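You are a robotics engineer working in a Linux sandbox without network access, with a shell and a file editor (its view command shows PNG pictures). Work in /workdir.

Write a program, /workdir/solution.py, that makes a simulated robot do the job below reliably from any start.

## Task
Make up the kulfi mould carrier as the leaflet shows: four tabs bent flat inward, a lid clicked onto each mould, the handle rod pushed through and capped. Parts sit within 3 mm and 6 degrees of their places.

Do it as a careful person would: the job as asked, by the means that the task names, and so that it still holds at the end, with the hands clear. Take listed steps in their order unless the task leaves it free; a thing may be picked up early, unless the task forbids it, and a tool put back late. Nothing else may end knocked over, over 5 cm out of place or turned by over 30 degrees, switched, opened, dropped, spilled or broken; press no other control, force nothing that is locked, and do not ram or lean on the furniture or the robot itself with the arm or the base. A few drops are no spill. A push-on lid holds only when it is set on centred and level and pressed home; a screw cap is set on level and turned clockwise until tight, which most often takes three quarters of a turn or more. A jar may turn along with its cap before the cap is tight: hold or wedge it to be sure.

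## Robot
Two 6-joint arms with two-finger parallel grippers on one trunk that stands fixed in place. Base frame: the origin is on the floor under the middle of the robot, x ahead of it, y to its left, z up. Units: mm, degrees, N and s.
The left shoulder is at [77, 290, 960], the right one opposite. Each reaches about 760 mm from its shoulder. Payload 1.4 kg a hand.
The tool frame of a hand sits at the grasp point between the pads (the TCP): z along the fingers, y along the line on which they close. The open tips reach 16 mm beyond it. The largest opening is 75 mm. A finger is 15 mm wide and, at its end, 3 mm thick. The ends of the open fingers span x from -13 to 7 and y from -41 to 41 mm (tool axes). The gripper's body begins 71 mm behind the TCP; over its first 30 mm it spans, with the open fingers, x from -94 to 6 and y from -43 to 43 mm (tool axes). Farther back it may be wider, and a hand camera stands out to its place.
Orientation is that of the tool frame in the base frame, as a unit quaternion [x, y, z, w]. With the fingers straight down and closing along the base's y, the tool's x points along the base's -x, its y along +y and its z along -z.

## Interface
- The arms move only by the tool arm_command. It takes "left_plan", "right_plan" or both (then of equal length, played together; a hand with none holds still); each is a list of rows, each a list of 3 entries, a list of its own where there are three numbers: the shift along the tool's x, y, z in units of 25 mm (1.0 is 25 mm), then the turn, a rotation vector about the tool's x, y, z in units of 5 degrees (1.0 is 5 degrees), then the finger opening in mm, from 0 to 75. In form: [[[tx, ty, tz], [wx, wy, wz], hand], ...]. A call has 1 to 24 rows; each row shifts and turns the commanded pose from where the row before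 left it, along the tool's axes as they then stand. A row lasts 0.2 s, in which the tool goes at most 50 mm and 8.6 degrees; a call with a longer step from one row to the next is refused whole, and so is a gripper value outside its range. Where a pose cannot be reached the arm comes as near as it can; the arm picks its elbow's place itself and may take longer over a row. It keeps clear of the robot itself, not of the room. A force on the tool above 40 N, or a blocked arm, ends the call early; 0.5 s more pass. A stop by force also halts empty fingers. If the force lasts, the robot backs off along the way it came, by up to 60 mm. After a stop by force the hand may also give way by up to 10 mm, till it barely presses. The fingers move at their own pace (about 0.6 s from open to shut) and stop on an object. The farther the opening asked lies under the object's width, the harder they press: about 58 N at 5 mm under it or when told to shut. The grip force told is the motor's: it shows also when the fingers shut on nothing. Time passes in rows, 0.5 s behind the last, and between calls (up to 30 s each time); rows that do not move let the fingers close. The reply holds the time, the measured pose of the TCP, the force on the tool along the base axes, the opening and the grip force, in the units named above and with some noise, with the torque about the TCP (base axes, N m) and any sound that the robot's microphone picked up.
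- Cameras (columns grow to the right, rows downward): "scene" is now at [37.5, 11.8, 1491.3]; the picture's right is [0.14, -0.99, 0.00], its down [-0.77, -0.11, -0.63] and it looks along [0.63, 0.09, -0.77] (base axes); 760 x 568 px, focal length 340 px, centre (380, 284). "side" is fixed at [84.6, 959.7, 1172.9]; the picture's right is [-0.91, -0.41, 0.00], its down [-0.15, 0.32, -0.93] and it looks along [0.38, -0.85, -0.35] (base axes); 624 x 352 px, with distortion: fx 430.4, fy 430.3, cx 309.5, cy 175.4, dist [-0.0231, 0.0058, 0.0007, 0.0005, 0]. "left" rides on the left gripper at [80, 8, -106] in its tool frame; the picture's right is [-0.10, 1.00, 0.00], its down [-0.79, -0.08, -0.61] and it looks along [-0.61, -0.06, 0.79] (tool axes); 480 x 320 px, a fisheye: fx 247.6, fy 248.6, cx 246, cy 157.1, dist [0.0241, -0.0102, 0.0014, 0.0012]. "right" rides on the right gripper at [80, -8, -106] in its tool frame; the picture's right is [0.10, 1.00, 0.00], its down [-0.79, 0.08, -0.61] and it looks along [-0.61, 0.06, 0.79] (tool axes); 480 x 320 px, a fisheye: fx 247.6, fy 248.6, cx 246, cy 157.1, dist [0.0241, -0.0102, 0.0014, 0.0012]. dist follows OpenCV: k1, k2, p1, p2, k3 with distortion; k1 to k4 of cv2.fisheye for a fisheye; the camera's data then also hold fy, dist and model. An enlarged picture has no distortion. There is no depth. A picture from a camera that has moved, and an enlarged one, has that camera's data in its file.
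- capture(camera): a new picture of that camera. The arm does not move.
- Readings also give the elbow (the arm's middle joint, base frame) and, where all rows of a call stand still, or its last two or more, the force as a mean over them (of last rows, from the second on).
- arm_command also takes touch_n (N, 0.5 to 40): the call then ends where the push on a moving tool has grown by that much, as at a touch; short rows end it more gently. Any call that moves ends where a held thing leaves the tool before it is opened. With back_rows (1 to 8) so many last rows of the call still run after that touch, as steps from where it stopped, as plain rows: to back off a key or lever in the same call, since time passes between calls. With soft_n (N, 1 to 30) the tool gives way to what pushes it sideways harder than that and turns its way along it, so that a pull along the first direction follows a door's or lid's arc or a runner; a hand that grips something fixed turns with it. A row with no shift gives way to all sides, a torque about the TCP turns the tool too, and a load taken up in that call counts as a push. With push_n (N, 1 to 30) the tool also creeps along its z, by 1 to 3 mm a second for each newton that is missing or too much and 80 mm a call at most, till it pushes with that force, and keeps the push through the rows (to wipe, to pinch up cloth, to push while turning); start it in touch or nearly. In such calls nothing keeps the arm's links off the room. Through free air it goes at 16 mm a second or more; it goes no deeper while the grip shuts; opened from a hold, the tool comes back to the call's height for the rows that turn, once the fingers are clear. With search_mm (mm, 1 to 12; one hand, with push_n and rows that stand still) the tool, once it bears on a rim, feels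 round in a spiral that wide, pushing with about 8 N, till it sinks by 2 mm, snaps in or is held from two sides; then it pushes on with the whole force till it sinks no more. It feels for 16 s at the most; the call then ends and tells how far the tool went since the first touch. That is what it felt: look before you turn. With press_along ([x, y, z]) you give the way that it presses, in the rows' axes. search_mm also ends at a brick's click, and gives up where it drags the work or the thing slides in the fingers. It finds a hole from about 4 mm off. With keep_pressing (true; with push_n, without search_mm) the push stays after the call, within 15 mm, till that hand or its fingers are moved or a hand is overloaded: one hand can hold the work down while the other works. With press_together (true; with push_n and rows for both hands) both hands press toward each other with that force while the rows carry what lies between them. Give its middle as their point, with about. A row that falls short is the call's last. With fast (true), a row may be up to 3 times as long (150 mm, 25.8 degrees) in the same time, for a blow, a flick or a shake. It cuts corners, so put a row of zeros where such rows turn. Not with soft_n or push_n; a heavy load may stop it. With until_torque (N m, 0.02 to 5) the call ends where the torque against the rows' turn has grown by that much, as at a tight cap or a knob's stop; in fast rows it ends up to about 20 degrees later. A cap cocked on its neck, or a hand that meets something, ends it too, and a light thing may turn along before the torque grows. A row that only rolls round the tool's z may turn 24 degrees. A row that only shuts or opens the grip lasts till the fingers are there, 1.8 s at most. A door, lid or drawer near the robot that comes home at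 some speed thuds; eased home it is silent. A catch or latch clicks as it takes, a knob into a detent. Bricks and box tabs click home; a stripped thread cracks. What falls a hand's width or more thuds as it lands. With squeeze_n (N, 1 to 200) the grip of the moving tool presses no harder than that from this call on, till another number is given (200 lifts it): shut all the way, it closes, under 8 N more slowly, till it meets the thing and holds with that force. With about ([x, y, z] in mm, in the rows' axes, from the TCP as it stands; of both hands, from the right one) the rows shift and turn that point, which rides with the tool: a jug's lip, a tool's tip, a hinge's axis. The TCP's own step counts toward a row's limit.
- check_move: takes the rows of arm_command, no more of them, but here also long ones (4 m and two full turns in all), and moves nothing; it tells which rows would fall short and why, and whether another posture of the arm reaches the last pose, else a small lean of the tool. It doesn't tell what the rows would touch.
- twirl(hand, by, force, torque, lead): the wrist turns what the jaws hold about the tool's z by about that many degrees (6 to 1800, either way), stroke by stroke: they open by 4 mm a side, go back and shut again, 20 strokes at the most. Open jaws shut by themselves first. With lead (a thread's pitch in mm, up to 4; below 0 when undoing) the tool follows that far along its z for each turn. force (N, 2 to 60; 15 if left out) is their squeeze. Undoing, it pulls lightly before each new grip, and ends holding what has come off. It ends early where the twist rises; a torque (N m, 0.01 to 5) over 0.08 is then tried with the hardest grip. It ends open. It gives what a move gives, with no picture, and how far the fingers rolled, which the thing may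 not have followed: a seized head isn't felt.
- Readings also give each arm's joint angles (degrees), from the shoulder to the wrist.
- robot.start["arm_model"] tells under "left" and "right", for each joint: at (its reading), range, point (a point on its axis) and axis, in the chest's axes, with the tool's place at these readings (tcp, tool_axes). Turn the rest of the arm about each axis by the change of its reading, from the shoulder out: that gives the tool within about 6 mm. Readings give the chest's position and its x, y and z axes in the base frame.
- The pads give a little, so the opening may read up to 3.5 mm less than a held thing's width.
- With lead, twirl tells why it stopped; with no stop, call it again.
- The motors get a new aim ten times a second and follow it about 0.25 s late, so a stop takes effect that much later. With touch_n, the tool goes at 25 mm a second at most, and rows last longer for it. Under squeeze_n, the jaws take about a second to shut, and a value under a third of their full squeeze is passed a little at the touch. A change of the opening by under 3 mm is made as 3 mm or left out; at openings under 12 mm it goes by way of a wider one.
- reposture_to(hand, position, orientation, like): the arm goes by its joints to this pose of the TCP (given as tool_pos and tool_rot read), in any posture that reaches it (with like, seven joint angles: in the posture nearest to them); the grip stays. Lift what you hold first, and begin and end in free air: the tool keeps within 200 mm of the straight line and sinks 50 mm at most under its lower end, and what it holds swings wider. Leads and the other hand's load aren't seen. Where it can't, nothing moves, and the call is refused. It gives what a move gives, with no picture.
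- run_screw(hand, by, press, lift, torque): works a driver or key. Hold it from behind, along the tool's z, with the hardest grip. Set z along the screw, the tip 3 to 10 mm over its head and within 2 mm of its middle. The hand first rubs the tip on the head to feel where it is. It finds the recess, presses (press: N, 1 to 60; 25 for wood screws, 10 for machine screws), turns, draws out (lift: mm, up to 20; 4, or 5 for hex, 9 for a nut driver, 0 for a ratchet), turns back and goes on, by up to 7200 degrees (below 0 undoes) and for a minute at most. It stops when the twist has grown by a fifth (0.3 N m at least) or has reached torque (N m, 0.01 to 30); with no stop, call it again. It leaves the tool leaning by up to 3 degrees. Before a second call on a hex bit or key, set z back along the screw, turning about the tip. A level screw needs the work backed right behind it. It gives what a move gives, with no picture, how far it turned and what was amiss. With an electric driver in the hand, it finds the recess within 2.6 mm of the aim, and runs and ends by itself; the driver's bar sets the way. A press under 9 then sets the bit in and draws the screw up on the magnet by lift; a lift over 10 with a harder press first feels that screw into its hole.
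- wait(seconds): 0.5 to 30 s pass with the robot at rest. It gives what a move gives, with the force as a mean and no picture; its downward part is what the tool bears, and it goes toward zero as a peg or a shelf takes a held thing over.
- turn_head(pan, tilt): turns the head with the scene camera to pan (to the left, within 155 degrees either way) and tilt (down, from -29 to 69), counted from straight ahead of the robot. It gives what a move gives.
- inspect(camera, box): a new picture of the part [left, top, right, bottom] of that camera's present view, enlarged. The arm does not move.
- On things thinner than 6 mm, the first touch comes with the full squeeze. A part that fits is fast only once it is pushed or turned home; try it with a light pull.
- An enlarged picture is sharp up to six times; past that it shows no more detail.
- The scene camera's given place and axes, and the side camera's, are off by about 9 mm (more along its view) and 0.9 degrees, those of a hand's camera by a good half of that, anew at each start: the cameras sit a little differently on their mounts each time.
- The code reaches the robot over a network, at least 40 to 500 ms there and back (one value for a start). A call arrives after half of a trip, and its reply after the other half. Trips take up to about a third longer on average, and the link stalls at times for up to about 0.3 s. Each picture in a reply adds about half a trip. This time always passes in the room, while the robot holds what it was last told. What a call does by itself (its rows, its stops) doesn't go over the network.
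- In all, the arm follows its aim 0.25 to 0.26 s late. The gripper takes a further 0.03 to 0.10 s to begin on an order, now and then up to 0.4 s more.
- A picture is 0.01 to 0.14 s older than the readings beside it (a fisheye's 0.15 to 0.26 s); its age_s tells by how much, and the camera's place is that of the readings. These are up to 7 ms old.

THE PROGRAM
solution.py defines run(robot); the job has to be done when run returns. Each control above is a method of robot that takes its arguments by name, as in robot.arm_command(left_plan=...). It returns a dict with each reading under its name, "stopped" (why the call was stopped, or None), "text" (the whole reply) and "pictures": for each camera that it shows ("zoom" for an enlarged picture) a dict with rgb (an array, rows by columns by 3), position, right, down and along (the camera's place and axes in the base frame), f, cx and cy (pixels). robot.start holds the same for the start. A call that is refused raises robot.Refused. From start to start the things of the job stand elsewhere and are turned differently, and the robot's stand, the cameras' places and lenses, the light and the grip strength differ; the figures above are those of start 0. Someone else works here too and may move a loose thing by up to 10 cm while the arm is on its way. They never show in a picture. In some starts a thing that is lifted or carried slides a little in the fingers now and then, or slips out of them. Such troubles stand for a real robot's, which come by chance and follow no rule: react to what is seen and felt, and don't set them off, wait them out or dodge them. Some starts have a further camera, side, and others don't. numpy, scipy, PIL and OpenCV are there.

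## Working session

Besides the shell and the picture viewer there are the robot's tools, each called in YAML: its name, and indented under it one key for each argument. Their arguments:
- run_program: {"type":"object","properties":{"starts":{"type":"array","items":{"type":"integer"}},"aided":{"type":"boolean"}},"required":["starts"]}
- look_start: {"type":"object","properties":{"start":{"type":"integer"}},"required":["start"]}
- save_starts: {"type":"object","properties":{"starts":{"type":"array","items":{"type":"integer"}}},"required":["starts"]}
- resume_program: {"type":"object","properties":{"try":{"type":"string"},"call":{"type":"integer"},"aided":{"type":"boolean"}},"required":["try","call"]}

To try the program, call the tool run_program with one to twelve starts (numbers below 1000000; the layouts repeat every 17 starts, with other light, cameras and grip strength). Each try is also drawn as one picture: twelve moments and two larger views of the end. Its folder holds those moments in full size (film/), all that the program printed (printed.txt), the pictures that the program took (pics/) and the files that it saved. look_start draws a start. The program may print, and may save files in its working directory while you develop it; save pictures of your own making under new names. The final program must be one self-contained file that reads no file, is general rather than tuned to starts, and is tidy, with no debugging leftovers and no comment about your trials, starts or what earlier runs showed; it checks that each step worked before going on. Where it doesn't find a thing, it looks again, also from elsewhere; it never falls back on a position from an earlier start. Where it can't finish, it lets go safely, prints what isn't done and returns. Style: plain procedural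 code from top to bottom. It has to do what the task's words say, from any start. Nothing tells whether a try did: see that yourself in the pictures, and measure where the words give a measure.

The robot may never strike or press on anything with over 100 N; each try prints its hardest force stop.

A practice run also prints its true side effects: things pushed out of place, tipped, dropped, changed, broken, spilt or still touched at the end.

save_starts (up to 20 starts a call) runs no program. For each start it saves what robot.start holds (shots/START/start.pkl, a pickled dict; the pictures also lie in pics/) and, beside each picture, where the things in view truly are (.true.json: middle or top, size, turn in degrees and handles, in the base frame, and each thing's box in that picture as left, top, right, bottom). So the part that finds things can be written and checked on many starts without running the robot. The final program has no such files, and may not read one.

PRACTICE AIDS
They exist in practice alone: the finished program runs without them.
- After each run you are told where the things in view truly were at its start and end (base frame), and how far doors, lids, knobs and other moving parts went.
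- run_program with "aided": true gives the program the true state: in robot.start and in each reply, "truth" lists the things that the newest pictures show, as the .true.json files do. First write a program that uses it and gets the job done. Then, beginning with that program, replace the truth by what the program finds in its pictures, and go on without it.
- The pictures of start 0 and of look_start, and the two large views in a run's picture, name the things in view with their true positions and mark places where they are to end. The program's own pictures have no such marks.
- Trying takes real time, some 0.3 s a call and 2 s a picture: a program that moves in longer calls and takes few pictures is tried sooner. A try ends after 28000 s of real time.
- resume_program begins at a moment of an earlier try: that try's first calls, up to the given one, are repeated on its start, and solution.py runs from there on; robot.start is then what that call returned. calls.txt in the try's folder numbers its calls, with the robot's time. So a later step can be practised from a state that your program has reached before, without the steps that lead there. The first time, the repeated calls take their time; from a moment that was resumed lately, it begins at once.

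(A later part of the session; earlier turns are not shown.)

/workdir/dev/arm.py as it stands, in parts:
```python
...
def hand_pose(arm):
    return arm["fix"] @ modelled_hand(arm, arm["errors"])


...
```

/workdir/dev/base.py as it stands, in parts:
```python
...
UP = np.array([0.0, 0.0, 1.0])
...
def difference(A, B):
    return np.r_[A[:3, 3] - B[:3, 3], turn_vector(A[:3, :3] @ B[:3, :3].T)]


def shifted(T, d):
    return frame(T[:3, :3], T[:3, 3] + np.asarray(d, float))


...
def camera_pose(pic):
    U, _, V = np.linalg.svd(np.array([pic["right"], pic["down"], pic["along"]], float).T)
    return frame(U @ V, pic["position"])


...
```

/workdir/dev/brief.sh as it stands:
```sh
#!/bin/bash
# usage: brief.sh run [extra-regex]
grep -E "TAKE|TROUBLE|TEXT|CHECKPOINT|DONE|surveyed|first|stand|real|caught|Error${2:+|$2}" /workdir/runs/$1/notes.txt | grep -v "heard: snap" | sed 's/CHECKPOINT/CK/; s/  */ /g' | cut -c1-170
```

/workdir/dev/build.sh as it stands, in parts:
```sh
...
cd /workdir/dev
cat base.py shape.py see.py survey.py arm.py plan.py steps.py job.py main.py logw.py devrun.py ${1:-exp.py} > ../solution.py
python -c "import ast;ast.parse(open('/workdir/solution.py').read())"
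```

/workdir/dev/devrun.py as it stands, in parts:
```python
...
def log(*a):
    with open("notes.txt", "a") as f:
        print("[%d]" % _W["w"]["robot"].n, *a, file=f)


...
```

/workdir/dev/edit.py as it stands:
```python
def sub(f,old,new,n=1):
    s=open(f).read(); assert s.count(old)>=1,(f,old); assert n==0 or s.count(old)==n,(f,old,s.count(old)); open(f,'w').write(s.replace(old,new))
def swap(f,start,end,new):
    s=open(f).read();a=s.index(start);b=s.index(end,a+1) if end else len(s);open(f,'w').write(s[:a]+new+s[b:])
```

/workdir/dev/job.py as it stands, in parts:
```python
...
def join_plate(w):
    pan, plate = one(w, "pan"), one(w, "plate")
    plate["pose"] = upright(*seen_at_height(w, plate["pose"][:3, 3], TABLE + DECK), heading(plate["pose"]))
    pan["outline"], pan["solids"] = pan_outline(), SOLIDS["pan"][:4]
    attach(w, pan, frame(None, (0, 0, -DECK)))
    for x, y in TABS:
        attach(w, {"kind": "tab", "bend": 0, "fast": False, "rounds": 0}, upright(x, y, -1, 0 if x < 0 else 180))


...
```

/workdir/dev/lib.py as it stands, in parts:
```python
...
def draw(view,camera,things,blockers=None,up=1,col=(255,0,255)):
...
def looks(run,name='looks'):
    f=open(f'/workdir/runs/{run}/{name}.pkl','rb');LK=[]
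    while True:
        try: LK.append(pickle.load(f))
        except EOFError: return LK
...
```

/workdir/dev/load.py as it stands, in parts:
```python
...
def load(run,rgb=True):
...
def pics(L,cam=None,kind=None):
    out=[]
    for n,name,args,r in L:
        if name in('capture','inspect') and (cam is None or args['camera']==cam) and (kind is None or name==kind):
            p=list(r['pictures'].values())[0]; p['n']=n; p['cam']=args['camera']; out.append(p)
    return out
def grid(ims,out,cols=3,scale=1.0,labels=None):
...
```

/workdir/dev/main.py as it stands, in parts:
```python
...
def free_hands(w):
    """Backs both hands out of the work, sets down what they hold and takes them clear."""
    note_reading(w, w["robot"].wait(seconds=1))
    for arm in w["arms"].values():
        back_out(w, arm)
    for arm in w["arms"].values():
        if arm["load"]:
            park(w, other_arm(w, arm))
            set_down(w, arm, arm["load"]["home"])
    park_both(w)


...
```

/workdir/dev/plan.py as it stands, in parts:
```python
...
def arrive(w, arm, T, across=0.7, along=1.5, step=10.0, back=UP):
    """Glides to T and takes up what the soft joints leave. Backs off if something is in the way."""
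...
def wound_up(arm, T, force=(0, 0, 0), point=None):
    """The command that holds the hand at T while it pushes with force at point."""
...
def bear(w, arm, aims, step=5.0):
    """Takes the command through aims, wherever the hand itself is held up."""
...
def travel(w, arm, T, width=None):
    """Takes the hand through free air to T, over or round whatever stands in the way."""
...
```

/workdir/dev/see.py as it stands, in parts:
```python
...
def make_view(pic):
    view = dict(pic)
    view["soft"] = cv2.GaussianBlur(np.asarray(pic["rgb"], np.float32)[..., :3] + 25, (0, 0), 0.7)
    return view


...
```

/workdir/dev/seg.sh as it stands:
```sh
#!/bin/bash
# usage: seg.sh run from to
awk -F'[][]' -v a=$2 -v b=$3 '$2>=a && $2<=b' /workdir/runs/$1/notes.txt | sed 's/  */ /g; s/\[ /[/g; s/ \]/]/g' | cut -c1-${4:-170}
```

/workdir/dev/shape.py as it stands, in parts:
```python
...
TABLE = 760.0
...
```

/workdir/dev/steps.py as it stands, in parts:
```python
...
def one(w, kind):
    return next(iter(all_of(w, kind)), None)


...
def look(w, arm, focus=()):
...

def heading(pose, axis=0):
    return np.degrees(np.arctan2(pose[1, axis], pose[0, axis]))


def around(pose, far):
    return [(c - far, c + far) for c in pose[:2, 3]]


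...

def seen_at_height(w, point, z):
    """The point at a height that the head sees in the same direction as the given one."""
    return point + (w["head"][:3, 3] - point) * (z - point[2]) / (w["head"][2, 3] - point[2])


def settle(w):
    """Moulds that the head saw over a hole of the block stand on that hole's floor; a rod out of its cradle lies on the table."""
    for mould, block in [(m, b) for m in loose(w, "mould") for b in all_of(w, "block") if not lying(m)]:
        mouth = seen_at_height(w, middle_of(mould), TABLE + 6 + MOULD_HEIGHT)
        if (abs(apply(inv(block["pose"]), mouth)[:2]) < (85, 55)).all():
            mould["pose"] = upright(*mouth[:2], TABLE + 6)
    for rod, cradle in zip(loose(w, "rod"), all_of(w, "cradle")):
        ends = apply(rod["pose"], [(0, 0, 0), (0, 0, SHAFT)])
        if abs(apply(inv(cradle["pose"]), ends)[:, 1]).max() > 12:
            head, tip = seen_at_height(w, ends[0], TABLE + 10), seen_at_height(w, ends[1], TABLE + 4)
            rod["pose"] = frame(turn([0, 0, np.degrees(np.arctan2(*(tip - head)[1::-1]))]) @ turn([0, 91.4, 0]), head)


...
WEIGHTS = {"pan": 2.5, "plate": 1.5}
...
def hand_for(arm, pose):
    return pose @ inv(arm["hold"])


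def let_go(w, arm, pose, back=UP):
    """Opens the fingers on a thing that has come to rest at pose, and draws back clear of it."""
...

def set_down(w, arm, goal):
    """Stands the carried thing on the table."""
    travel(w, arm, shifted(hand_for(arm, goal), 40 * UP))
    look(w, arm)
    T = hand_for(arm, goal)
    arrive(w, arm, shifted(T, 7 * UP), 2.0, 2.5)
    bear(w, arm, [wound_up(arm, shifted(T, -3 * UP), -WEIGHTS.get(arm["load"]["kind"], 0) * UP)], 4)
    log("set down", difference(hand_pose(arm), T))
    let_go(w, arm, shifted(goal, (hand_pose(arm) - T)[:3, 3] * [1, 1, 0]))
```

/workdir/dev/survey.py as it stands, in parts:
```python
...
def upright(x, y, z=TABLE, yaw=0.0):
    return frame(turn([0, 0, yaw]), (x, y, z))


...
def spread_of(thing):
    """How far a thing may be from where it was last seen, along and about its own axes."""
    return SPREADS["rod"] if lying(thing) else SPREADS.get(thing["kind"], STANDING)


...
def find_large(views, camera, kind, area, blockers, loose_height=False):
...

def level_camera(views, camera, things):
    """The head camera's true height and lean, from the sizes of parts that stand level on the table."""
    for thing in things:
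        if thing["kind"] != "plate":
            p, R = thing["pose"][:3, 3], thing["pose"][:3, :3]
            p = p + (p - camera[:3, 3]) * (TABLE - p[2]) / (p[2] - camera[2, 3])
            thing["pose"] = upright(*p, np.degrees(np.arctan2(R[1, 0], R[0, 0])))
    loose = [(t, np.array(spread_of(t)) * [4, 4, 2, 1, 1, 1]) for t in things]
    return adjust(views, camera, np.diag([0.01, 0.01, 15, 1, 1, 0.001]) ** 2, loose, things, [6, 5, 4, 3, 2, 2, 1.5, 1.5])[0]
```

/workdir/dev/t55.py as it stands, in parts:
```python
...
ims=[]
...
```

run_program:
  starts: [60,62,63,66,67,68]

```text
start 60: the program ran to its end; ended at 966 s after 477 calls; force stops 0; side effects: none; picture: runs/034_start60/film.png
truly, at the start (base frame, mm): carrier pan middle [530.0, 240.0, 786.0], turned -89.0 degrees; hole plate middle [534.0, 596.0, 821.0], turned -89.0 degrees; kulfi mould middle [412.0, 136.0, 803.0], turned -11.0 degrees; kulfi mould middle [600.0, 88.0, 803.0], turned -101.0 degrees; kulfi mould middle [627.0, -161.0, 803.0], turned 89.0 degrees; kulfi mould middle [474.0, -104.0, 803.0], turned 95.0 degrees; kulfi mould middle [693.0, 87.0, 803.0], turned 24.0 degrees; kulfi mould middle [687.0, -28.0, 803.0], turned 132.0 degrees; handle rod middle [416.0, 495.0, 780.0], turned 171.0 degrees; mould lid middle [353.0, 66.0, 766.0], turned 92.0 degrees; mould lid middle [465.0, 54.0, 766.0], turned 0.0 degrees; mould lid middle [366.0, -12.0, 766.0], turned -112.0 degrees; mould lid middle [427.0, -219.0, 766.0], turned 144.0 degrees; mould lid middle [442.0, -39.0, 766.0], turned 171.0 degrees; mould lid middle [558.0, -169.0, 766.0], turned -159.0 degrees; rod cap middle [433.0, 273.0, 768.0], turned 55.0 degrees
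truly, at the end (base frame, mm): carrier pan middle [404.0, 117.0, 786.0], turned -91.0 degrees; hole plate middle [404.0, 118.0, 858.0], turned -91.0 degrees; kulfi mould middle [381.0, 263.0, 776.0], turned 65.0 degrees; kulfi mould middle [408.0, 344.0, 777.0], turned -78.0 degrees; kulfi mould middle [438.0, 176.0, 805.0], turned 130.0 degrees; kulfi mould middle [372.0, 176.0, 805.0], turned 124.0 degrees; kulfi mould middle [372.0, 117.0, 805.0], turned 40.0 degrees; kulfi mould middle [437.0, 119.0, 805.0], turned 137.0 degrees; handle rod middle [416.0, 495.0, 780.0], turned 171.0 degrees; mould lid middle [352.0, -107.0, 766.0], turned 80.0 degrees; mould lid middle [434.0, -345.0, 766.0], turned -48.0 degrees; mould lid middle [353.0, -285.0, 766.0], turned -161.0 degrees; mould lid middle [427.0, -219.0, 766.0], turned 144.0 degrees; mould lid middle [442.0, -39.0, 766.0], turned 171.0 degrees; mould lid middle [558.0, -169.0, 766.0], turned -159.0 degrees; rod cap middle [435.0, 272.0, 768.0], turned 55.0 degrees
Taking stock, because dropped on purpose.
Taking stock, because dropped on purpose.
Taking stock, because a mould is missing.
Taking stock, because a mould is missing.
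Taking stock, because a mould is missing.
Taking stock, because a mould is missing.
Taking stock, because a mould is missing.
Taking stock, because the mould is not where it was.
Taking stock, because the mould is not where it was.
Taking stock, because the mould is not where it was.
Taking stock, because a mould is missing.
Not done: tabs bent flat (0 of 4); moulds in the holes (4 of 6); lids clicked on (0 of 6); rod through the eyes (0 of 1); cap clicked on (0 of 1).

start 62: the program ran to its end; ended at 999 s after 427 calls; force stops 0; side effects: none; picture: runs/034_start62/film.png
truly, at the start (base frame, mm): carrier pan middle [533.0, 183.0, 786.0], turned 85.0 degrees; hole plate middle [561.0, 440.0, 824.0], turned -90.0 degrees; kulfi mould middle [694.0, -108.0, 803.0], turned 26.0 degrees; kulfi mould middle [477.0, -136.0, 803.0], turned 64.0 degrees; kulfi mould middle [639.0, -295.0, 803.0], turned -152.0 degrees; kulfi mould middle [488.0, 20.0, 803.0], turned 137.0 degrees; kulfi mould middle [686.0, -218.0, 803.0], turned 58.0 degrees; kulfi mould middle [550.0, -267.0, 803.0], turned 108.0 degrees; handle rod middle [444.0, 437.0, 780.0], turned -173.0 degrees; mould lid middle [403.0, 163.0, 766.0], turned -174.0 degrees; mould lid middle [405.0, 85.0, 766.0], turned -42.0 degrees; mould lid middle [362.0, -229.0, 766.0], turned -31.0 degrees; mould lid middle [403.0, -33.0, 766.0], turned -121.0 degrees; mould lid middle [463.0, -235.0, 766.0], turned 56.0 degrees; mould lid middle [384.0, -146.0, 766.0], turned 11.0 degrees; rod cap middle [410.0, 258.0, 768.0], turned -117.0 degrees
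truly, at the end (base frame, mm): carrier pan middle [406.0, 104.0, 786.0], turned 90.0 degrees; hole plate middle [408.0, 105.0, 858.0], turned -90.0 degrees; kulfi mould middle [440.0, 106.0, 805.0], turned 57.0 degrees; kulfi mould middle [439.0, 162.0, 805.0], turned 94.0 degrees; kulfi mould middle [441.0, 48.0, 805.0], turned -144.0 degrees; kulfi mould middle [376.0, 162.0, 806.0], turned 155.0 degrees; kulfi mould middle [603.0, -608.0, 777.0], turned -151.0 degrees; kulfi mould middle [375.0, -263.0, 777.0], turned 112.0 degrees; handle rod middle [444.0, 437.0, 780.0], turned -173.0 degrees; mould lid middle [364.0, 323.0, 766.0], turned -149.0 degrees; mould lid middle [366.0, 421.0, 766.0], turned -5.0 degrees; mould lid middle [358.0, -222.0, 766.0], turned -37.0 degrees; mould lid middle [402.0, -319.0, 766.0], turned -158.0 degrees; mould lid middle [463.0, -235.0, 766.0], turned 56.0 degrees; mould lid middle [384.0, -146.0, 766.0], turned 11.0 degrees; rod cap middle [410.0, 258.0, 768.0], turned -117.0 degrees
Taking stock, because dropped on purpose.
Taking stock, because dropped on purpose.
Taking stock, because a mould is missing.
Taking stock, because the mould is not where it was.
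Taking stock, because the mould is not where it was.
Taking stock, because the mould is not where it was.
Taking stock, because the mould is not where it was.
Taking stock, because the mould is not where it was.
Taking stock, because the mould is not where it was.
Not done: tabs bent flat (0 of 4); moulds in the holes (4 of 6); lids clicked on (0 of 6); rod through the eyes (0 of 1); cap clicked on (0 of 1).

start 63: the program ran to its end; ended at 762 s after 384 calls; force stops 0; side effects: kulfi mould5 on the floor; picture: runs/034_start63/film.png
truly, at the start (base frame, mm): carrier pan middle [535.0, 235.0, 786.0], turned 100.0 degrees; hole plate middle [538.0, 511.0, 819.0], turned 83.0 degrees; kulfi mould middle [692.0, -101.0, 803.0], turned -124.0 degrees; kulfi mould middle [506.0, -272.0, 803.0], turned -91.0 degrees; kulfi mould middle [686.0, -225.0, 803.0], turned -168.0 degrees; kulfi mould middle [404.0, 118.0, 803.0], turned 113.0 degrees; kulfi mould middle [553.0, -188.0, 809.0], turned -174.0 degrees; kulfi mould middle [406.0, -314.0, 803.0], turned -141.0 degrees; handle rod middle [392.0, 436.0, 780.0], turned -169.0 degrees; mould lid middle [354.0, 33.0, 766.0], turned -135.0 degrees; mould lid middle [446.0, -101.0, 766.0], turned -118.0 degrees; mould lid middle [402.0, -218.0, 766.0], turned -69.0 degrees; mould lid middle [464.0, 33.0, 766.0], turned -175.0 degrees; mould lid middle [572.0, 24.0, 766.0], turned -81.0 degrees; mould lid middle [479.0, -174.0, 766.0], turned -96.0 degrees; rod cap middle [381.0, 180.0, 768.0], turned -54.0 degrees
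truly, at the end (base frame, mm): carrier pan middle [397.0, 91.0, 786.0], turned 90.0 degrees; hole plate middle [398.0, 91.0, 858.0], turned 90.0 degrees; kulfi mould middle [433.0, 33.0, 806.0], turned -142.0 degrees; kulfi mould middle [432.0, 149.0, 806.0], turned -37.0 degrees; kulfi mould middle [429.0, 91.0, 806.0], turned -126.0 degrees; kulfi mould middle [478.0, 211.0, 776.0], turned -176.0 degrees; kulfi mould middle [366.0, 148.0, 805.0], turned -132.0 degrees; kulfi mould middle [-575.0, -241.0, 17.0], turned -99.0 degrees; handle rod middle [392.0, 436.0, 780.0], turned -169.0 degrees; mould lid middle [358.0, -120.0, 766.0], turned -147.0 degrees; mould lid middle [446.0, -101.0, 766.0], turned -118.0 degrees; mould lid middle [402.0, -218.0, 766.0], turned -69.0 degrees; mould lid middle [354.0, -379.0, 766.0], turned 125.0 degrees; mould lid middle [572.0, 24.0, 766.0], turned -81.0 degrees; mould lid middle [479.0, -174.0, 766.0], turned -96.0 degrees; rod cap middle [434.0, -397.0, 768.0], turned -125.0 degrees
Taking stock, because dropped on purpose.
Taking stock, because dropped on purpose.
Taking stock, because a mould is missing.
Taking stock, because the mould is not where it was.
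Taking stock, because the mould is not where it was.
Taking stock, because the mould is not where it was.
Taking stock, because the mould is not where it was.
Taking stock, because the mould is not where it was.
Taking stock, because the mould is not where it was.
Not done: tabs bent flat (0 of 4); moulds in the holes (4 of 6); lids clicked on (0 of 6); rod through the eyes (0 of 1); cap clicked on (0 of 1).

start 66: the program ran to its end; ended at 824 s after 437 calls; force stops 0; side effects: kulfi mould5 on the floor; picture: runs/034_start66/film.png
truly, at the start (base frame, mm): carrier pan middle [537.0, 260.0, 786.0], turned -105.0 degrees; hole plate middle [526.0, 510.0, 824.0], turned -92.0 degrees; kulfi mould middle [610.0, 98.0, 803.0], turned -35.0 degrees; kulfi mould middle [691.0, -170.0, 803.0], turned -175.0 degrees; kulfi mould middle [459.0, -199.0, 803.0], turned -7.0 degrees; kulfi mould middle [522.0, 103.0, 803.0], turned 19.0 degrees; kulfi mould middle [595.0, -182.0, 803.0], turned -81.0 degrees; kulfi mould middle [504.0, -128.0, 803.0], turned 163.0 degrees; handle rod middle [420.0, 566.0, 780.0], turned 177.0 degrees; mould lid middle [366.0, 74.0, 766.0], turned -160.0 degrees; mould lid middle [401.0, -39.0, 766.0], turned -85.0 degrees; mould lid middle [413.0, -113.0, 766.0], turned -74.0 degrees; mould lid middle [446.0, 61.0, 766.0], turned -179.0 degrees; mould lid middle [469.0, -34.0, 766.0], turned -87.0 degrees; mould lid middle [388.0, -202.0, 766.0], turned 34.0 degrees; rod cap middle [391.0, 238.0, 768.0], turned -5.0 degrees
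truly, at the end (base frame, mm): carrier pan middle [400.0, 125.0, 786.0], turned -90.0 degrees; hole plate middle [400.0, 127.0, 858.0], turned -90.0 degrees; kulfi mould middle [367.0, 127.0, 805.0], turned -65.0 degrees; kulfi mould middle [433.0, 69.0, 805.0], turned 167.0 degrees; kulfi mould middle [368.0, 185.0, 806.0], turned 36.0 degrees; kulfi mould middle [431.0, 184.0, 806.0], turned -12.0 degrees; kulfi mould middle [434.0, 128.0, 806.0], turned -38.0 degrees; kulfi mould middle [193.0, -291.0, 17.0], turned -69.0 degrees; handle rod middle [420.0, 566.0, 780.0], turned 177.0 degrees; mould lid middle [365.0, -305.0, 766.0], turned 152.0 degrees; mould lid middle [401.0, -39.0, 766.0], turned -85.0 degrees; mould lid middle [413.0, -113.0, 766.0], turned -74.0 degrees; mould lid middle [426.0, -384.0, 766.0], turned 121.0 degrees; mould lid middle [469.0, -34.0, 766.0], turned -87.0 degrees; mould lid middle [388.0, -201.0, 766.0], turned 34.0 degrees; rod cap middle [388.0, 334.0, 768.0], turned 19.0 degrees
Taking stock, because the left arm was stopped: stopped in row 6 (left hand): the held thing left the tool; the commanded pose is now the measured one.
Taking stock, because the pan has slipped out of the fingers.
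Taking stock, because dropped on purpose.
Taking stock, because dropped on purpose.
Taking stock, because a mould is missing.
Taking stock, because a mould is missing.
Taking stock, because a mould is missing.
Taking stock, because a mould is missing.
Taking stock, because a mould is missing.
Taking stock, because a mould is missing.
Not done: tabs bent flat (0 of 4); moulds in the holes (5 of 6); lids clicked on (0 of 6); rod through the eyes (0 of 1); cap clicked on (0 of 1).

start 67: the program ran to its end; ended at 277 s after 190 calls; force stops 0; side effects: kulfi plate is still touched; picture: runs/034_start67/film.png
truly, at the start (base frame, mm): carrier pan middle [537.0, 57.0, 786.0], turned -90.0 degrees; hole plate middle [555.0, 330.0, 824.0], turned -90.0 degrees; kulfi mould middle [689.0, -279.0, 803.0], turned -143.0 degrees; kulfi mould middle [494.0, -386.0, 803.0], turned -154.0 degrees; kulfi mould middle [472.0, -108.0, 803.0], turned -180.0 degrees; kulfi mould middle [564.0, -93.0, 803.0], turned 146.0 degrees; kulfi mould middle [695.0, -138.0, 803.0], turned -88.0 degrees; kulfi mould middle [398.0, -411.0, 803.0], turned 24.0 degrees; handle rod middle [438.0, 363.0, 780.0], turned 171.0 degrees; mould lid middle [388.0, -138.0, 766.0], turned 177.0 degrees; mould lid middle [386.0, -218.0, 766.0], turned -71.0 degrees; mould lid middle [392.0, -329.0, 766.0], turned -86.0 degrees; mould lid middle [401.0, 56.0, 766.0], turned -146.0 degrees; mould lid middle [481.0, -220.0, 766.0], turned -91.0 degrees; mould lid middle [479.0, -286.0, 766.0], turned -9.0 degrees; rod cap middle [362.0, 337.0, 768.0], turned 128.0 degrees
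truly, at the end (base frame, mm): carrier pan middle [411.0, 73.0, 786.0], turned -92.0 degrees; hole plate middle [409.0, 79.0, 897.0], turned -92.0 degrees; kulfi mould middle [689.0, -279.0, 803.0], turned -143.0 degrees; kulfi mould middle [494.0, -386.0, 803.0], turned -154.0 degrees; kulfi mould middle [472.0, -108.0, 803.0], turned -180.0 degrees; kulfi mould middle [564.0, -93.0, 803.0], turned 146.0 degrees; kulfi mould middle [695.0, -138.0, 803.0], turned -88.0 degrees; kulfi mould middle [398.0, -411.0, 803.0], turned 24.0 degrees; handle rod middle [438.0, 363.0, 780.0], turned 171.0 degrees; mould lid middle [388.0, -138.0, 766.0], turned 177.0 degrees; mould lid middle [386.0, -218.0, 766.0], turned -71.0 degrees; mould lid middle [392.0, -329.0, 766.0], turned -86.0 degrees; mould lid middle [370.0, 464.0, 766.0], turned -86.0 degrees; mould lid middle [481.0, -220.0, 766.0], turned -91.0 degrees; mould lid middle [479.0, -286.0, 766.0], turned -9.0 degrees; rod cap middle [362.0, 337.0, 768.0], turned 128.0 degrees
Taking stock, because the plate does not lie flat on the pan.
Taking stock, because something is in the way of the left hand.
Taking stock, because something is in the way of the left hand.
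Taking stock, because something is in the way of the left hand.
Taking stock, because something is in the way of the left hand.
Taking stock, because something is in the way of the left hand.
Taking stock, because something is in the way of the left hand.
The hands are not clear yet, because something is in the way of the left hand.
The hands are not clear yet, because something is in the way of the left hand.
The hands are not clear yet, because something is in the way of the left hand.
Not done: plate over the tabs (0 of 1); tabs bent flat (0 of 4); moulds in the holes (0 of 6); lids clicked on (0 of 6); rod through the eyes (0 of 1); cap clicked on (0 of 1).

start 68: the program ran to its end; ended at 940 s after 409 calls; force stops 0; side effects: none; picture: runs/034_start68/film.png
truly, at the start (base frame, mm): carrier pan middle [515.0, 152.0, 786.0], turned -85.0 degrees; hole plate middle [533.0, 449.0, 824.0], turned -80.0 degrees; kulfi mould middle [665.0, -43.0, 803.0], turned -152.0 degrees; kulfi mould middle [682.0, -267.0, 803.0], turned 155.0 degrees; kulfi mould middle [685.0, -152.0, 803.0], turned 31.0 degrees; kulfi mould middle [479.0, -215.0, 803.0], turned 88.0 degrees; kulfi mould middle [565.0, -282.0, 803.0], turned 5.0 degrees; kulfi mould middle [438.0, -303.0, 803.0], turned 137.0 degrees; handle rod middle [407.0, 461.0, 780.0], turned -173.0 degrees; mould lid middle [392.0, 136.0, 766.0], turned -150.0 degrees; mould lid middle [381.0, 23.0, 766.0], turned 64.0 degrees; mould lid middle [417.0, -220.0, 766.0], turned -94.0 degrees; mould lid middle [467.0, -2.0, 766.0], turned -176.0 degrees; mould lid middle [482.0, -116.0, 766.0], turned -93.0 degrees; mould lid middle [408.0, -129.0, 766.0], turned -166.0 degrees;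 rod cap middle [611.0, 218.0, 768.0], turned 0.0 degrees
truly, at the end (base frame, mm): carrier pan middle [422.0, 105.0, 786.0], turned -91.0 degrees; hole plate middle [422.0, 106.0, 858.0], turned -91.0 degrees; kulfi mould middle [456.0, 104.0, 805.0], turned -135.0 degrees; kulfi mould middle [500.0, -270.0, 777.0], turned 101.0 degrees; kulfi mould middle [454.0, 48.0, 805.0], turned 12.0 degrees; kulfi mould middle [393.0, -254.0, 776.0], turned 86.0 degrees; kulfi mould middle [392.0, 166.0, 806.0], turned 59.0 degrees; kulfi mould middle [457.0, 164.0, 805.0], turned -171.0 degrees; handle rod middle [407.0, 461.0, 780.0], turned -173.0 degrees; mould lid middle [384.0, 296.0, 766.0], turned -126.0 degrees; mould lid middle [377.0, -364.0, 766.0], turned 3.0 degrees; mould lid middle [418.0, -218.0, 766.0], turned -93.0 degrees; mould lid middle [374.0, -287.0, 766.0], turned 117.0 degrees; mould lid middle [482.0, -116.0, 766.0], turned -93.0 degrees; mould lid middle [408.0, -129.0, 766.0], turned -166.0 degrees; rod cap middle [611.0, 218.0, 768.0], turned 0.0 degrees
Taking stock, because dropped on purpose.
Taking stock, because dropped on purpose.
Taking stock, because a mould is missing.
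Taking stock, because the mould is not where it was.
Taking stock, because the mould is not where it was.
Taking stock, because the mould is not where it was.
Taking stock, because the mould is not where it was.
Taking stock, because the mould is not where it was.
Taking stock, because the mould is not where it was.
Not done: tabs bent flat (0 of 4); moulds in the holes (4 of 6); lids clicked on (0 of 6); rod through the eyes (0 of 1); cap clicked on (0 of 1).
```

```bash
cd /workdir/dev; ./seg.sh 034_start67 70 150 190 | cut -c1-190 | tail -42
```

```text
[76] head | pan 0.73/166 [-1.32 -0.8 0.02 0. -0. -0.82]
[78] load plate 0.94 [0.48 2.15 0.57 0.1 -0.49 -0.02]
[78] look l 0.83/282 [0.2 -1.16 -0. -0.28 -0.03 -0.31]
[80] head | plate 0.98/282 [0.09 -3.48 5.55 0.7 1.15 0.62] | pan 0.87/55 [-0.04 0.51 0. -0. -0. -0.03]
[88] sweep 0 [-1.97 1.63 12.61 0.62 0.79 0.11]
[89] home [-1.25 -0.12 11.35 -0.12 -0.03 0.12]
[93] head | plate 0.98/298 [-1.66 -0.68 11.16 0.93 0.54 -0.68] | pan 0.76/79 [1.94 1.68 0.09 0. 0. -1.04]
[93] TROUBLE the plate does not lie flat on the pan ['wrapped', 'fit_plate']
[98] surveyed {} []
[99] CHECKPOINT surveyagain 167.40_209.4_208.2
[99] TAKE left plate [396. 90. 823.] tilt 15 merit 8.3 [400. 92. 811.]
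[102] look l 0.91/434 [1. -0.52 0.9 -0.43 -0. 0.11] | plate 0.89/255 [3.32 2.81 -6.44 0.34 -0.67 -0.05]
[107] head | pan 0.89/55 [0.22 0.85 0. 0. -0. -0.74]
[109] load plate 0.92 [0.36 0.89 -0.45 -0.12 -0.45 -0.11]
[109] look l 0.84/338 [0.75 -0.19 -0.13 -0.16 -0.03 -0.15]
[111] head | plate 0.97/265 [-1.64 -2.9 4.95 0.38 0.88 0.03] | pan 0.87/54 [0.03 0.27 -0. -0. -0. -0.03]
[115] TROUBLE something is in the way of the left hand ['wrapped', 'fit_plate', 'arrive']
[119] load plate 0.94 [2.91 -0.65 -4.83 -0.13 0.37 -0.05]
[119] look l 0.88/327 [0.99 -0.53 -0.36 -0.31 -0.04 -0.06]
[122] TROUBLE something is in the way of the left hand ['free_hands', 'set_down', 'arrive']
[125] load plate 0.93 [-0.03 0.95 0.24 0.61 -0.02 0.]
[125] look l 0.85/327 [1.8 -0.55 0.11 -0.35 -0.2 -0.02]
[127] set down [0.04 -0.73 -0.79 -0.02 -0.1 -0.16]
[134] surveyed {} []
[135] CHECKPOINT surveyagain 211.30_209.5_208.1
[135] TAKE left plate [396. 88. 822.] tilt 15 merit 8.3 [400. 90. 811.]
[138] look l 0.91/434 [1.02 -0.6 0.3 -0.35 0.02 0.02] | plate 0.93/241 [2.9 3.25 -5.66 -0.02 -0.5 -0.15]
[143] head | pan 0.91/58 [-1.09 1.44 0. 0. 0. -0.85]
[145] load plate 0.93 [0.1 0.48 -0.97 -0.32 -0.34 -0.18]
[145] look l 0.87/342 [1.03 -0.18 -0.06 -0.08 -0.03 -0.17]
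[148] head | plate 0.97/265 [-2.3 -2.64 4.78 0.34 1.01 -0.03] | pan 0.91/54 [0.05 0.45 0. -0. -0. -0.05]
```

```bash
cd /workdir/dev; cat > t58.py <<'E'
from lib import *
run='034_start67';L=load(run);P={p['n']:p for p in pics(L)};ims=[]
for n,head,things,focus in looks(run,'heads'):
    if n in (80,93,111):
        im=draw(make_view(P[n]),head,focus,focus,1)
        m=(im==(255,0,255)).all(2).astype(np.uint8);im[cv2.dilate(m,np.ones((2,2)))>0]=(255,0,255);ims.append(im)
ims.append(cv2.resize(P[102]['rgb'],(760,507)))
grid(ims,'a.png',2)
E
python t58.py; grep -h "home\|head | plate.*| pan" ../runs/033_*/notes.txt ../runs/034_*/notes.txt | sed 's/  */ /g' | cut -c1-100 | grep -A1 home | grep -v "^--" | head -50
```

```text
[117] home [-0.87 0.78 -0.85 0.2 0.15 0.03]
[121] head | plate 1.00/152 [-0.34 0.27 -1.53 -0.13 -0.13 0.09] | pan 0.89/54 [ 0.11 -1.55 0.01 0. -
[111] home [-1.84 0.28 -0.99 -0.26 0.15 -0.33]
[115] head | plate 1.00/187 [ 0.02 0.58 -0.6 -0.07 -0.16 -0.5 ] | pan 0.81/85 [-0.11 0.55 -0.03 0. -
[74] home [-0.86 0.86 -0.46 0.01 -0.02 -0.14]
[78] head | plate 1.00/173 [ 0.75 1.65 -2.61 -0.02 0.05 0.06] | pan 0.76/78 [-0.05 0.04 0. 0.01 -0.0
[103] home [-0.8 0.69 1.06 0.14 -0.31 0.03]
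[107] head | plate 1.00/153 [ 0.2 0.47 0.6 -0.1 0.29 0.05] | pan 0.78/68 [-0.59 0.47 0.02 0.01 -0.01
[99] home [-2.97 0.46 -0.79 -0.03 0.5 -0.15]
[103] head | plate 0.99/292 [-3.18 1.07 -0.98 0.08 0.43 0.05] | pan 0.79/123 [-2.19 -0.29 0.1 0.01 -
[179] home [ 1.48 0.11 0.47 0.23 -0. 0.08]
[183] head | plate 1.00/173 [ 1.41 -0.18 0.12 0.2 0.01 0.18] | pan 0.81/77 [0.16 0.32 0.05 0. 0. 0.0
[87] home [-1.61 0.97 0.17 0.02 0.3 -0.05]
[91] head | plate 1.00/132 [-0.64 1.63 -0.25 0.17 0.37 0.15] | pan 0.85/66 [-0.81 0.43 0.07 0.01 -0.
[81] home [-1.59 2.02 -0.94 0.02 0.3 -0.34]
[85] head | plate 1.00/147 [-1.06 2.39 -1.8 0.03 -0.21 -0.47] | pan 0.80/69 [-0.95 0.71 -0. 0. -0. -
[143] home [-0.81 1.95 -1.11 0.04 -0.05 0.09]
[147] head | plate 1.00/165 [ 0.37 2.63 -2.3 -0.08 -0.19 0.04] | pan 0.90/68 [-1.17 1.43 -0.01 -0. -
[123] home [ 0.23 0.1 1.65 -0.02 -0.02 0.08]
[127] head | plate 0.98/183 [0.46 0.99 0.81 0.11 0. 0.34] | pan 0.76/78 [ 0.01 -0.1 0.01 0.01 -0.01 
[125] home [-1.63 -0.05 0.69 -0.03 0.14 0.16]
[129] head | plate 1.00/140 [-2.08 0.58 0.78 0.02 0.1 0.18] | pan 0.90/58 [-0.33 -0.58 0. 0.01 -0.01
[94] home [-0.68 -0.11 0.14 -0.09 0.08 -0.23]
[98] head | plate 0.99/148 [ 0.45 0.16 0.32 0.02 0.05 -0.3 ] | pan 0.93/56 [ 0.79 0.07 -0. -0. 0. -0
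[140] home [-2.55 1.49 1.54 -0.02 -0.15 -0.07]
[144] head | plate 0.99/154 [-1.48 1.66 1.5 0.15 0.12 -0.2 ] | pan 0.85/59 [-1.11 1.35 0.04 0. -0.01
[149] home [-0.97 1.54 0.5 0.42 0.42 0.14]
[153] head | plate 1.00/157 [ 0.73 1.09 -1.96 -0.13 0.48 0.08] | pan 0.90/60 [ 0.02 -0.22 0.03 0.01 
[146] home [0.11 0.84 0.87 0.01 0.27 0.11]
[150] head | plate 1.00/168 [ 1.22 0.18 -0.32 0.07 0.38 0.14] | pan 0.87/67 [ 0.16 -0.31 0.03 0.01 -
[138] home [-0.45 0.52 0.7 0.08 -0.02 0.04]
[142] head | plate 1.00/159 [-0.62 0.71 0.34 -0.02 0.16 0.18] | pan 0.85/65 [-0.2 0.35 0.03 0. -0.01
[89] home [-1.25 -0.12 11.35 -0.12 -0.03 0.12]
[93] head | plate 0.98/298 [-1.66 -0.68 11.16 0.93 0.54 -0.68] | pan 0.76/79 [ 1.94 1.68 0.09 0. 0. 
[111] home [-1.09 0.33 -0.36 0.01 -0.02 -0.04]
[115] head | plate 1.00/153 [ 0. 0.9 -1.65 -0.05 -0.22 -0.23] | pan 0.87/54 [-0.05 -0.91 -0. 0. -0. 
```

View /workdir/dev/a.png

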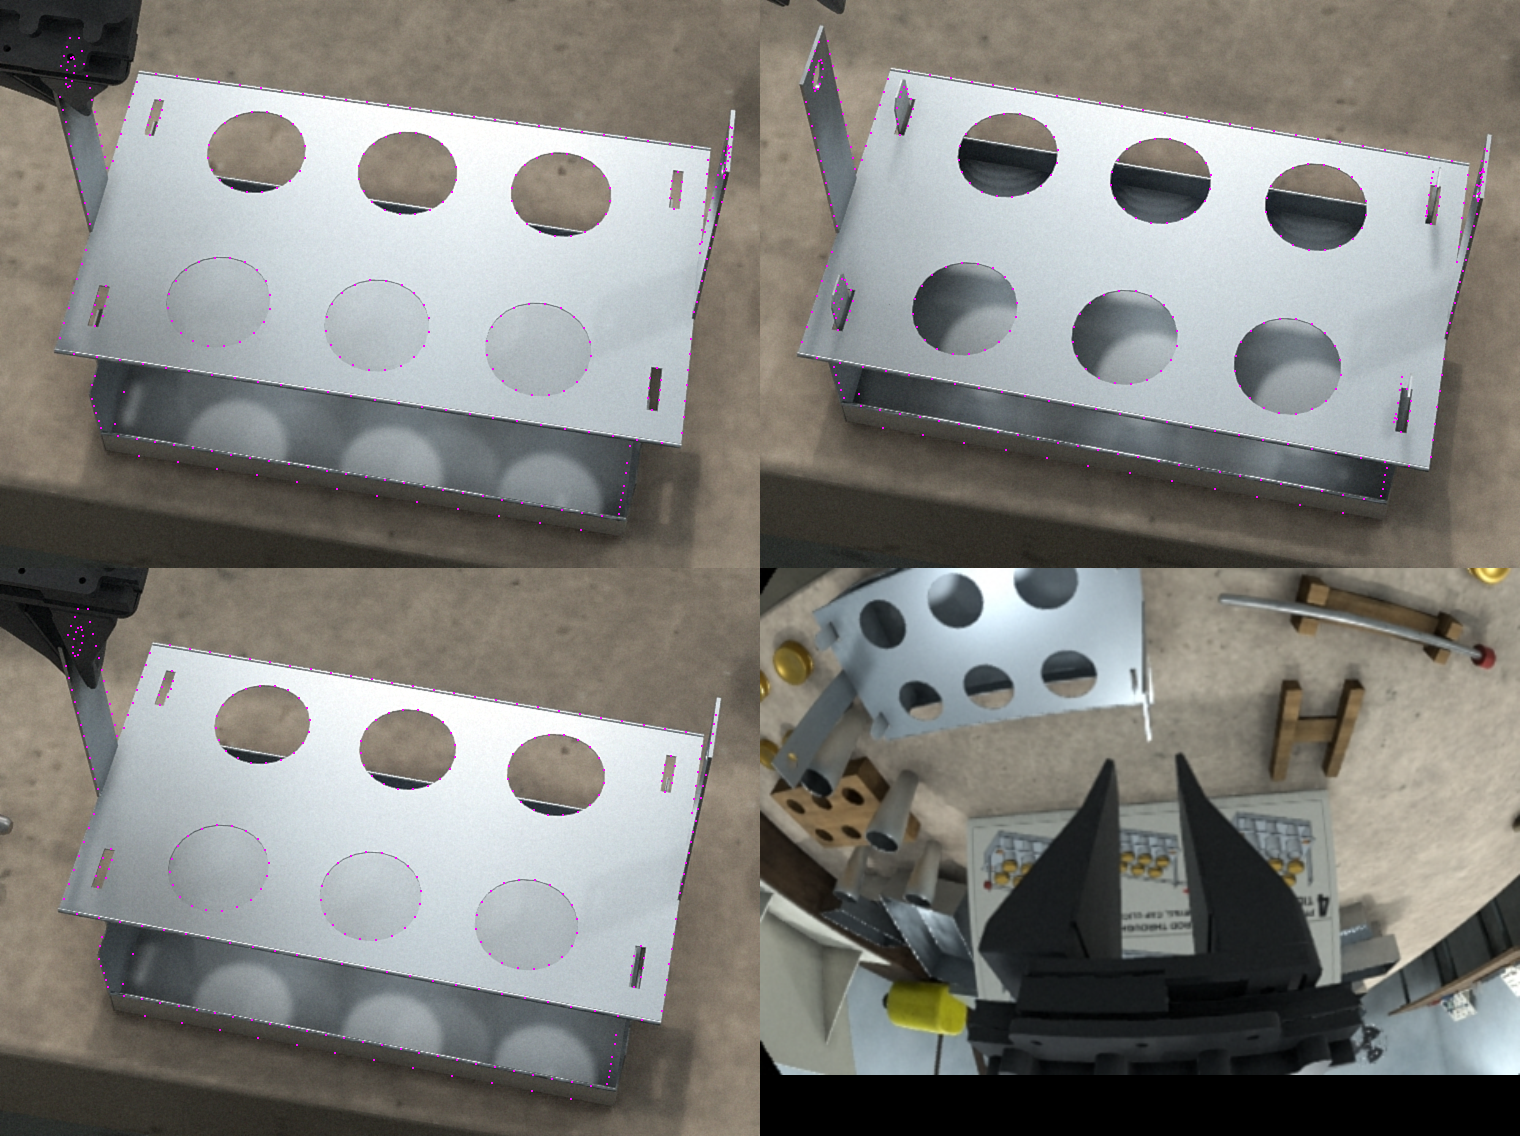

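```bash
cd /workdir/dev; cat > t59.py <<'E'
from lib import *
import lib
def first(run):
    L=load(run,False);P=pics(L)[:4]
    for p in P: p['rgb']=np.array(Image.open(p['file']).convert('RGB'))
    return make_view(P[0]),[make_view(p) for p in P[1:4]]
if __name__=='__main__':
  for run in sys.argv[1:]:
    wide,views=first(run);head=camera_pose(wide)
    areas = {"pan": ((360, 690), (-150, 450)), "block": ((430, 720), (-380, 150)), "plate": ((380, 690), (180, 740))}
    things = [t for t in (find_large(views, head, kind, area, [], True) for kind, area in areas.items()) if t]
    print(run,*['%s %.2f/%d z%.1f'%(t['kind'],t['match'],t['seen'],t['pose'][2,3]) for t in things])
    h2=level_camera(views,head,things)
    print('    ',difference(h2,head),*['%s %.2f/%d %s'%(t['kind'],t['match'],t['seen'],t['pose'][:3,3].round()) for t in things],flush=True)
    if len(sys.argv)==2: grid([draw(v,h2,things) for v in views[:2]],'a.png',2)
E
python t59.py 034_start67; python t59.py 034_start60 034_start62 034_start63 034_start66 034_start68 028_start50
```

```text
034_start67 pan 0.86/288 z785.8 block 0.99/202 z785.2 plate 0.95/571 z801.5
     [ 0.   -0.   -3.7   1.12  1.3  -0.  ] pan 0.76/246 [527.  72. 760.] block 0.93/202 [ 571. -215.  760.] plate 0.94/571 [538. 341. 793.]
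034_start60 pan 0.80/293 z762.0 block 0.98/320 z758.1 plate 0.96/300 z782.1
     [-0.    0.   -0.37 -0.5  -0.25  0.  ] pan 0.80/293 [525. 244. 760.] block 0.98/320 [580. -21. 760.] plate 0.94/300 [525. 594. 779.]
034_start62 pan 0.90/266 z760.0 block 0.96/284 z754.6 plate 0.96/503 z775.9
     [-0.    0.   -1.43 -0.47 -0.46  0.  ] pan 0.88/267 [534. 181. 760.] block 0.96/284 [ 587. -126.  760.] plate 0.96/503 [563. 439. 775.]
034_start63 pan 0.95/264 z767.9 block 0.94/272 z767.7 plate 0.95/412 z780.2
     [ 0.    0.   -9.21  0.14 -0.16  0.  ] pan 0.97/264 [536. 235. 760.] block 0.93/272 [ 585. -125.  760.] plate 0.95/412 [538. 506. 774.]
034_start66 pan 0.83/297 z758.6 block 0.99/325 z753.6 plate 0.98/413 z773.2
     [-0.    0.    5.27 -0.17 -0.07  0.  ] pan 0.79/297 [542. 266. 760.] block 0.98/325 [590. -21. 760.] plate 0.98/407 [531. 515. 777.]
034_start68 pan 0.96/269 z769.1 block 0.97/272 z768.9 plate 0.94/479 z781.4
     [  0.    -0.   -11.52   0.56  -0.26  -0.  ] pan 0.96/269 [510. 158. 760.] block 0.98/272 [ 583. -117.  760.] plate 0.92/477 [522. 455. 778.]
028_start50 pan 0.86/290 z754.7 block 0.99/208 z751.4 plate 0.96/553 z770.9
     [-0.    0.    2.99 -0.23 -0.35  0.  ] pan 0.84/290 [545.  52. 760.] block 0.99/208 [ 592. -230.  760.] plate 0.96/553 [563. 324. 776.]
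```

View /workdir/dev/a.png

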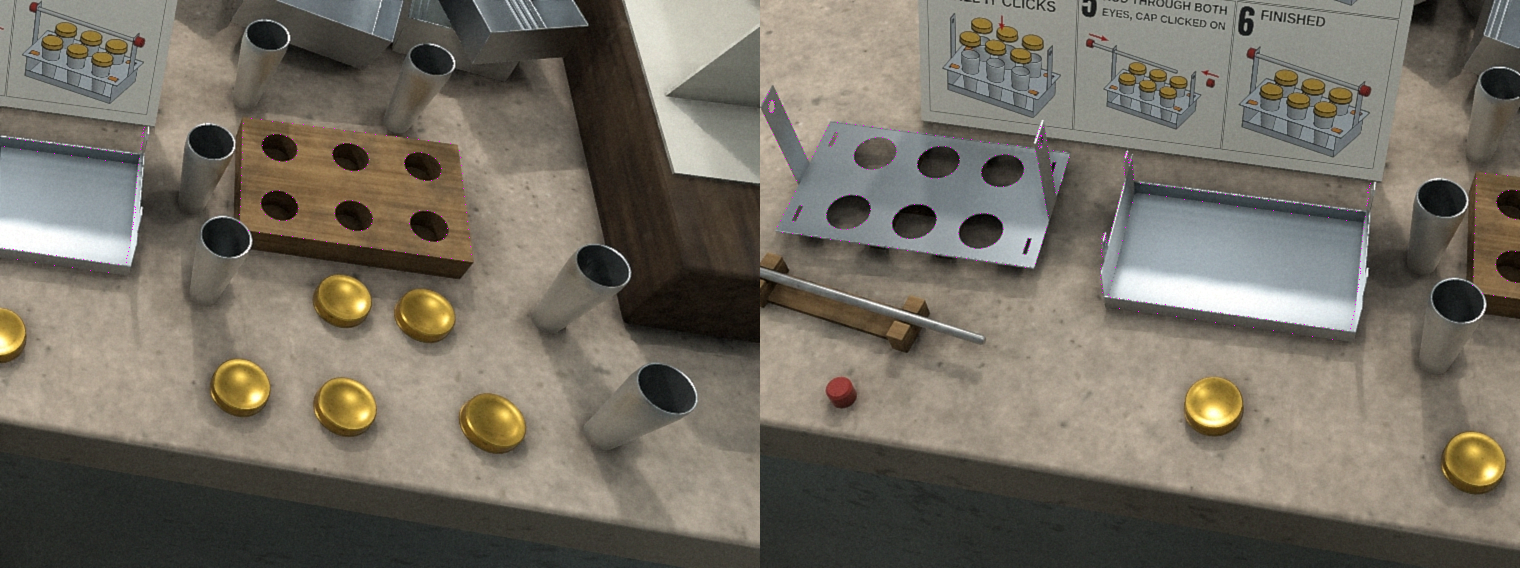

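```bash
cd /workdir/dev; python - <<'E'
from edit import *
swap('survey.py','def level_camera(','    loose = [(t, np.array(spread_of(t))','''def seen_at_height(camera, point, z):
    """The point at a height that a camera sees in the same direction as the given one."""
    return point + (camera[:3, 3] - point) * (z - point[2]) / (camera[2, 3] - point[2])


def heading(pose, axis=0):
    return np.degrees(np.arctan2(pose[1, axis], pose[0, axis]))


def level_camera(views, camera, things):
    """The head camera's true height and lean, from the sizes of parts that stand level on the table."""
    lower = np.mean([TABLE - t["pose"][2, 3] for t in things if t["kind"] != "plate"] or [0]) * UP
    camera = shifted(camera, lower)
    for thing in things:
        thing["pose"] = shifted(thing["pose"], lower)
        if thing["kind"] != "plate":
            thing["pose"] = upright(*seen_at_height(camera, thing["pose"][:3, 3], TABLE), heading(thing["pose"]))
''')
swap('steps.py','def seen_at_height(','def settle(','')
swap('steps.py','def heading(','def around(','')
sub('steps.py','seen_at_height(w, ','seen_at_height(w["head"], ',0)
sub('job.py','seen_at_height(w, ','seen_at_height(w["head"], ',0)
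swap('steps.py','def set_down(',None,'''def set_down(w, arm, goal, anyway=False):
    """Stands the carried thing at goal. With anyway, it is left on whatever holds it up there."""
    travel(w, arm, shifted(hand_for(arm, goal), 40 * UP))
    look(w, arm)
    T = hand_for(arm, goal)
    if not anyway:
        arrive(w, arm, shifted(T, 7 * UP), 2.0, 2.5)
    bear(w, arm, [wound_up(arm, shifted(T, -3 * UP), -WEIGHTS.get(arm["load"]["kind"], 0) * UP)], 4)
    log("set down", difference(hand_pose(arm), T))
    let_go(w, arm, shifted(goal, (hand_pose(arm) - T)[:3, 3] * [1, 1, 0]))
''')
sub('main.py','''            set_down(w, arm, arm["load"]["home"])''','''            again, arm["load"]["put back"] = "put back" in arm["load"], True
            set_down(w, arm, arm["load"]["home"], again)''')
E
python t59.py 034_start67 034_start60 034_start68; for s in 60 62 63 68; do echo $s; ./brief.sh 034_start$s "DROPP|look . .*mould" | awk '/DROPP/{f=1} f' | grep -v "CK\|TAKE.*tilt [0-6]\|mould 1.00\|mould 0.[89]" | head -9 | cut -c1-150; done
```

```text
034_start67 pan 0.86/288 z785.8 block 0.99/202 z785.2 plate 0.95/571 z801.5
     [  0.    -0.   -23.6    0.09   0.3   -0.  ] pan 0.86/288 [531.  56. 760.] block 0.98/202 [ 578. -226.  760.] plate 0.94/569 [550. 328. 776.]
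034_start60 pan 0.80/293 z762.0 block 0.98/320 z758.1 plate 0.96/300 z782.1
     [-0.    0.   -0.34 -0.5  -0.25  0.  ] pan 0.79/293 [525. 244. 760.] block 0.98/320 [580. -21. 760.] plate 0.95/300 [526. 594. 779.]
034_start68 pan 0.96/269 z769.1 block 0.97/272 z768.9 plate 0.94/479 z781.4
     [ -0.    -0.   -11.63   0.55  -0.27  -0.  ] pan 0.96/269 [510. 158. 760.] block 0.98/272 [ 583. -117.  760.] plate 0.91/477 [522. 455. 778.]
60
[166] DROPPING mould
[167] TROUBLE dropped on purpose ['wrapped', 'set_moulds', 'set_mould', 'take']
[186] surveyed {'mould': 1} []
[249] DROPPING mould
[250] TROUBLE dropped on purpose ['wrapped', 'set_moulds', 'set_mould', 'take']
[269] surveyed {'mould': 2} []
[316] TROUBLE a mould is missing ['wrapped', 'set_moulds', 'next_carry']
[335] surveyed {'mould': 2} []
[336] TROUBLE a mould is missing ['wrapped', 'set_moulds', 'next_carry']
62
[171] DROPPING mould
[172] TROUBLE dropped on purpose ['wrapped', 'set_moulds', 'set_mould', 'take']
[191] surveyed {'mould': 1} []
[248] DROPPING mould
[249] TROUBLE dropped on purpose ['wrapped', 'set_moulds', 'set_mould', 'take']
[267] surveyed {'mould': 2} []
[310] TROUBLE a mould is missing ['wrapped', 'set_moulds', 'next_carry']
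[329] surveyed {'mould': 1} []
[333] look l 0.92/443 [ 0.59 0.01 -0.22 0.06 -0.18 0. ] | mould 0.28/40 [-8.38 0.68 -0. -0. -0. 0. ]
63
[168] DROPPING mould
[169] TEXT heard: thud
[169] TROUBLE dropped on purpose ['wrapped', 'set_moulds', 'set_mould', 'take']
[188] surveyed {'mould': 1} []
[250] DROPPING mould
[251] TEXT heard: thud, thud, thud
[251] TROUBLE dropped on purpose ['wrapped', 'set_moulds', 'set_mould', 'take']
[269] surveyed {'mould': 2} []
[314] TROUBLE a mould is missing ['wrapped', 'set_moulds', 'next_carry']
68
[131] DROPPING mould
[132] TROUBLE dropped on purpose ['wrapped', 'set_moulds', 'set_mould', 'take']
[151] surveyed {'mould': 1} []
[209] DROPPING mould
[210] TROUBLE dropped on purpose ['wrapped', 'set_moulds', 'set_mould', 'take']
[228] surveyed {'mould': 2} []
[274] TROUBLE a mould is missing ['wrapped', 'set_moulds', 'next_carry']
[293] surveyed {'mould': 1} []
[297] look l 0.83/452 [ 0.27 0.64 -0.18 0.07 -0.02 0.04] | mould 0.25/40 [-5.08 10.58 -0. -0. 0. 0. ]
```

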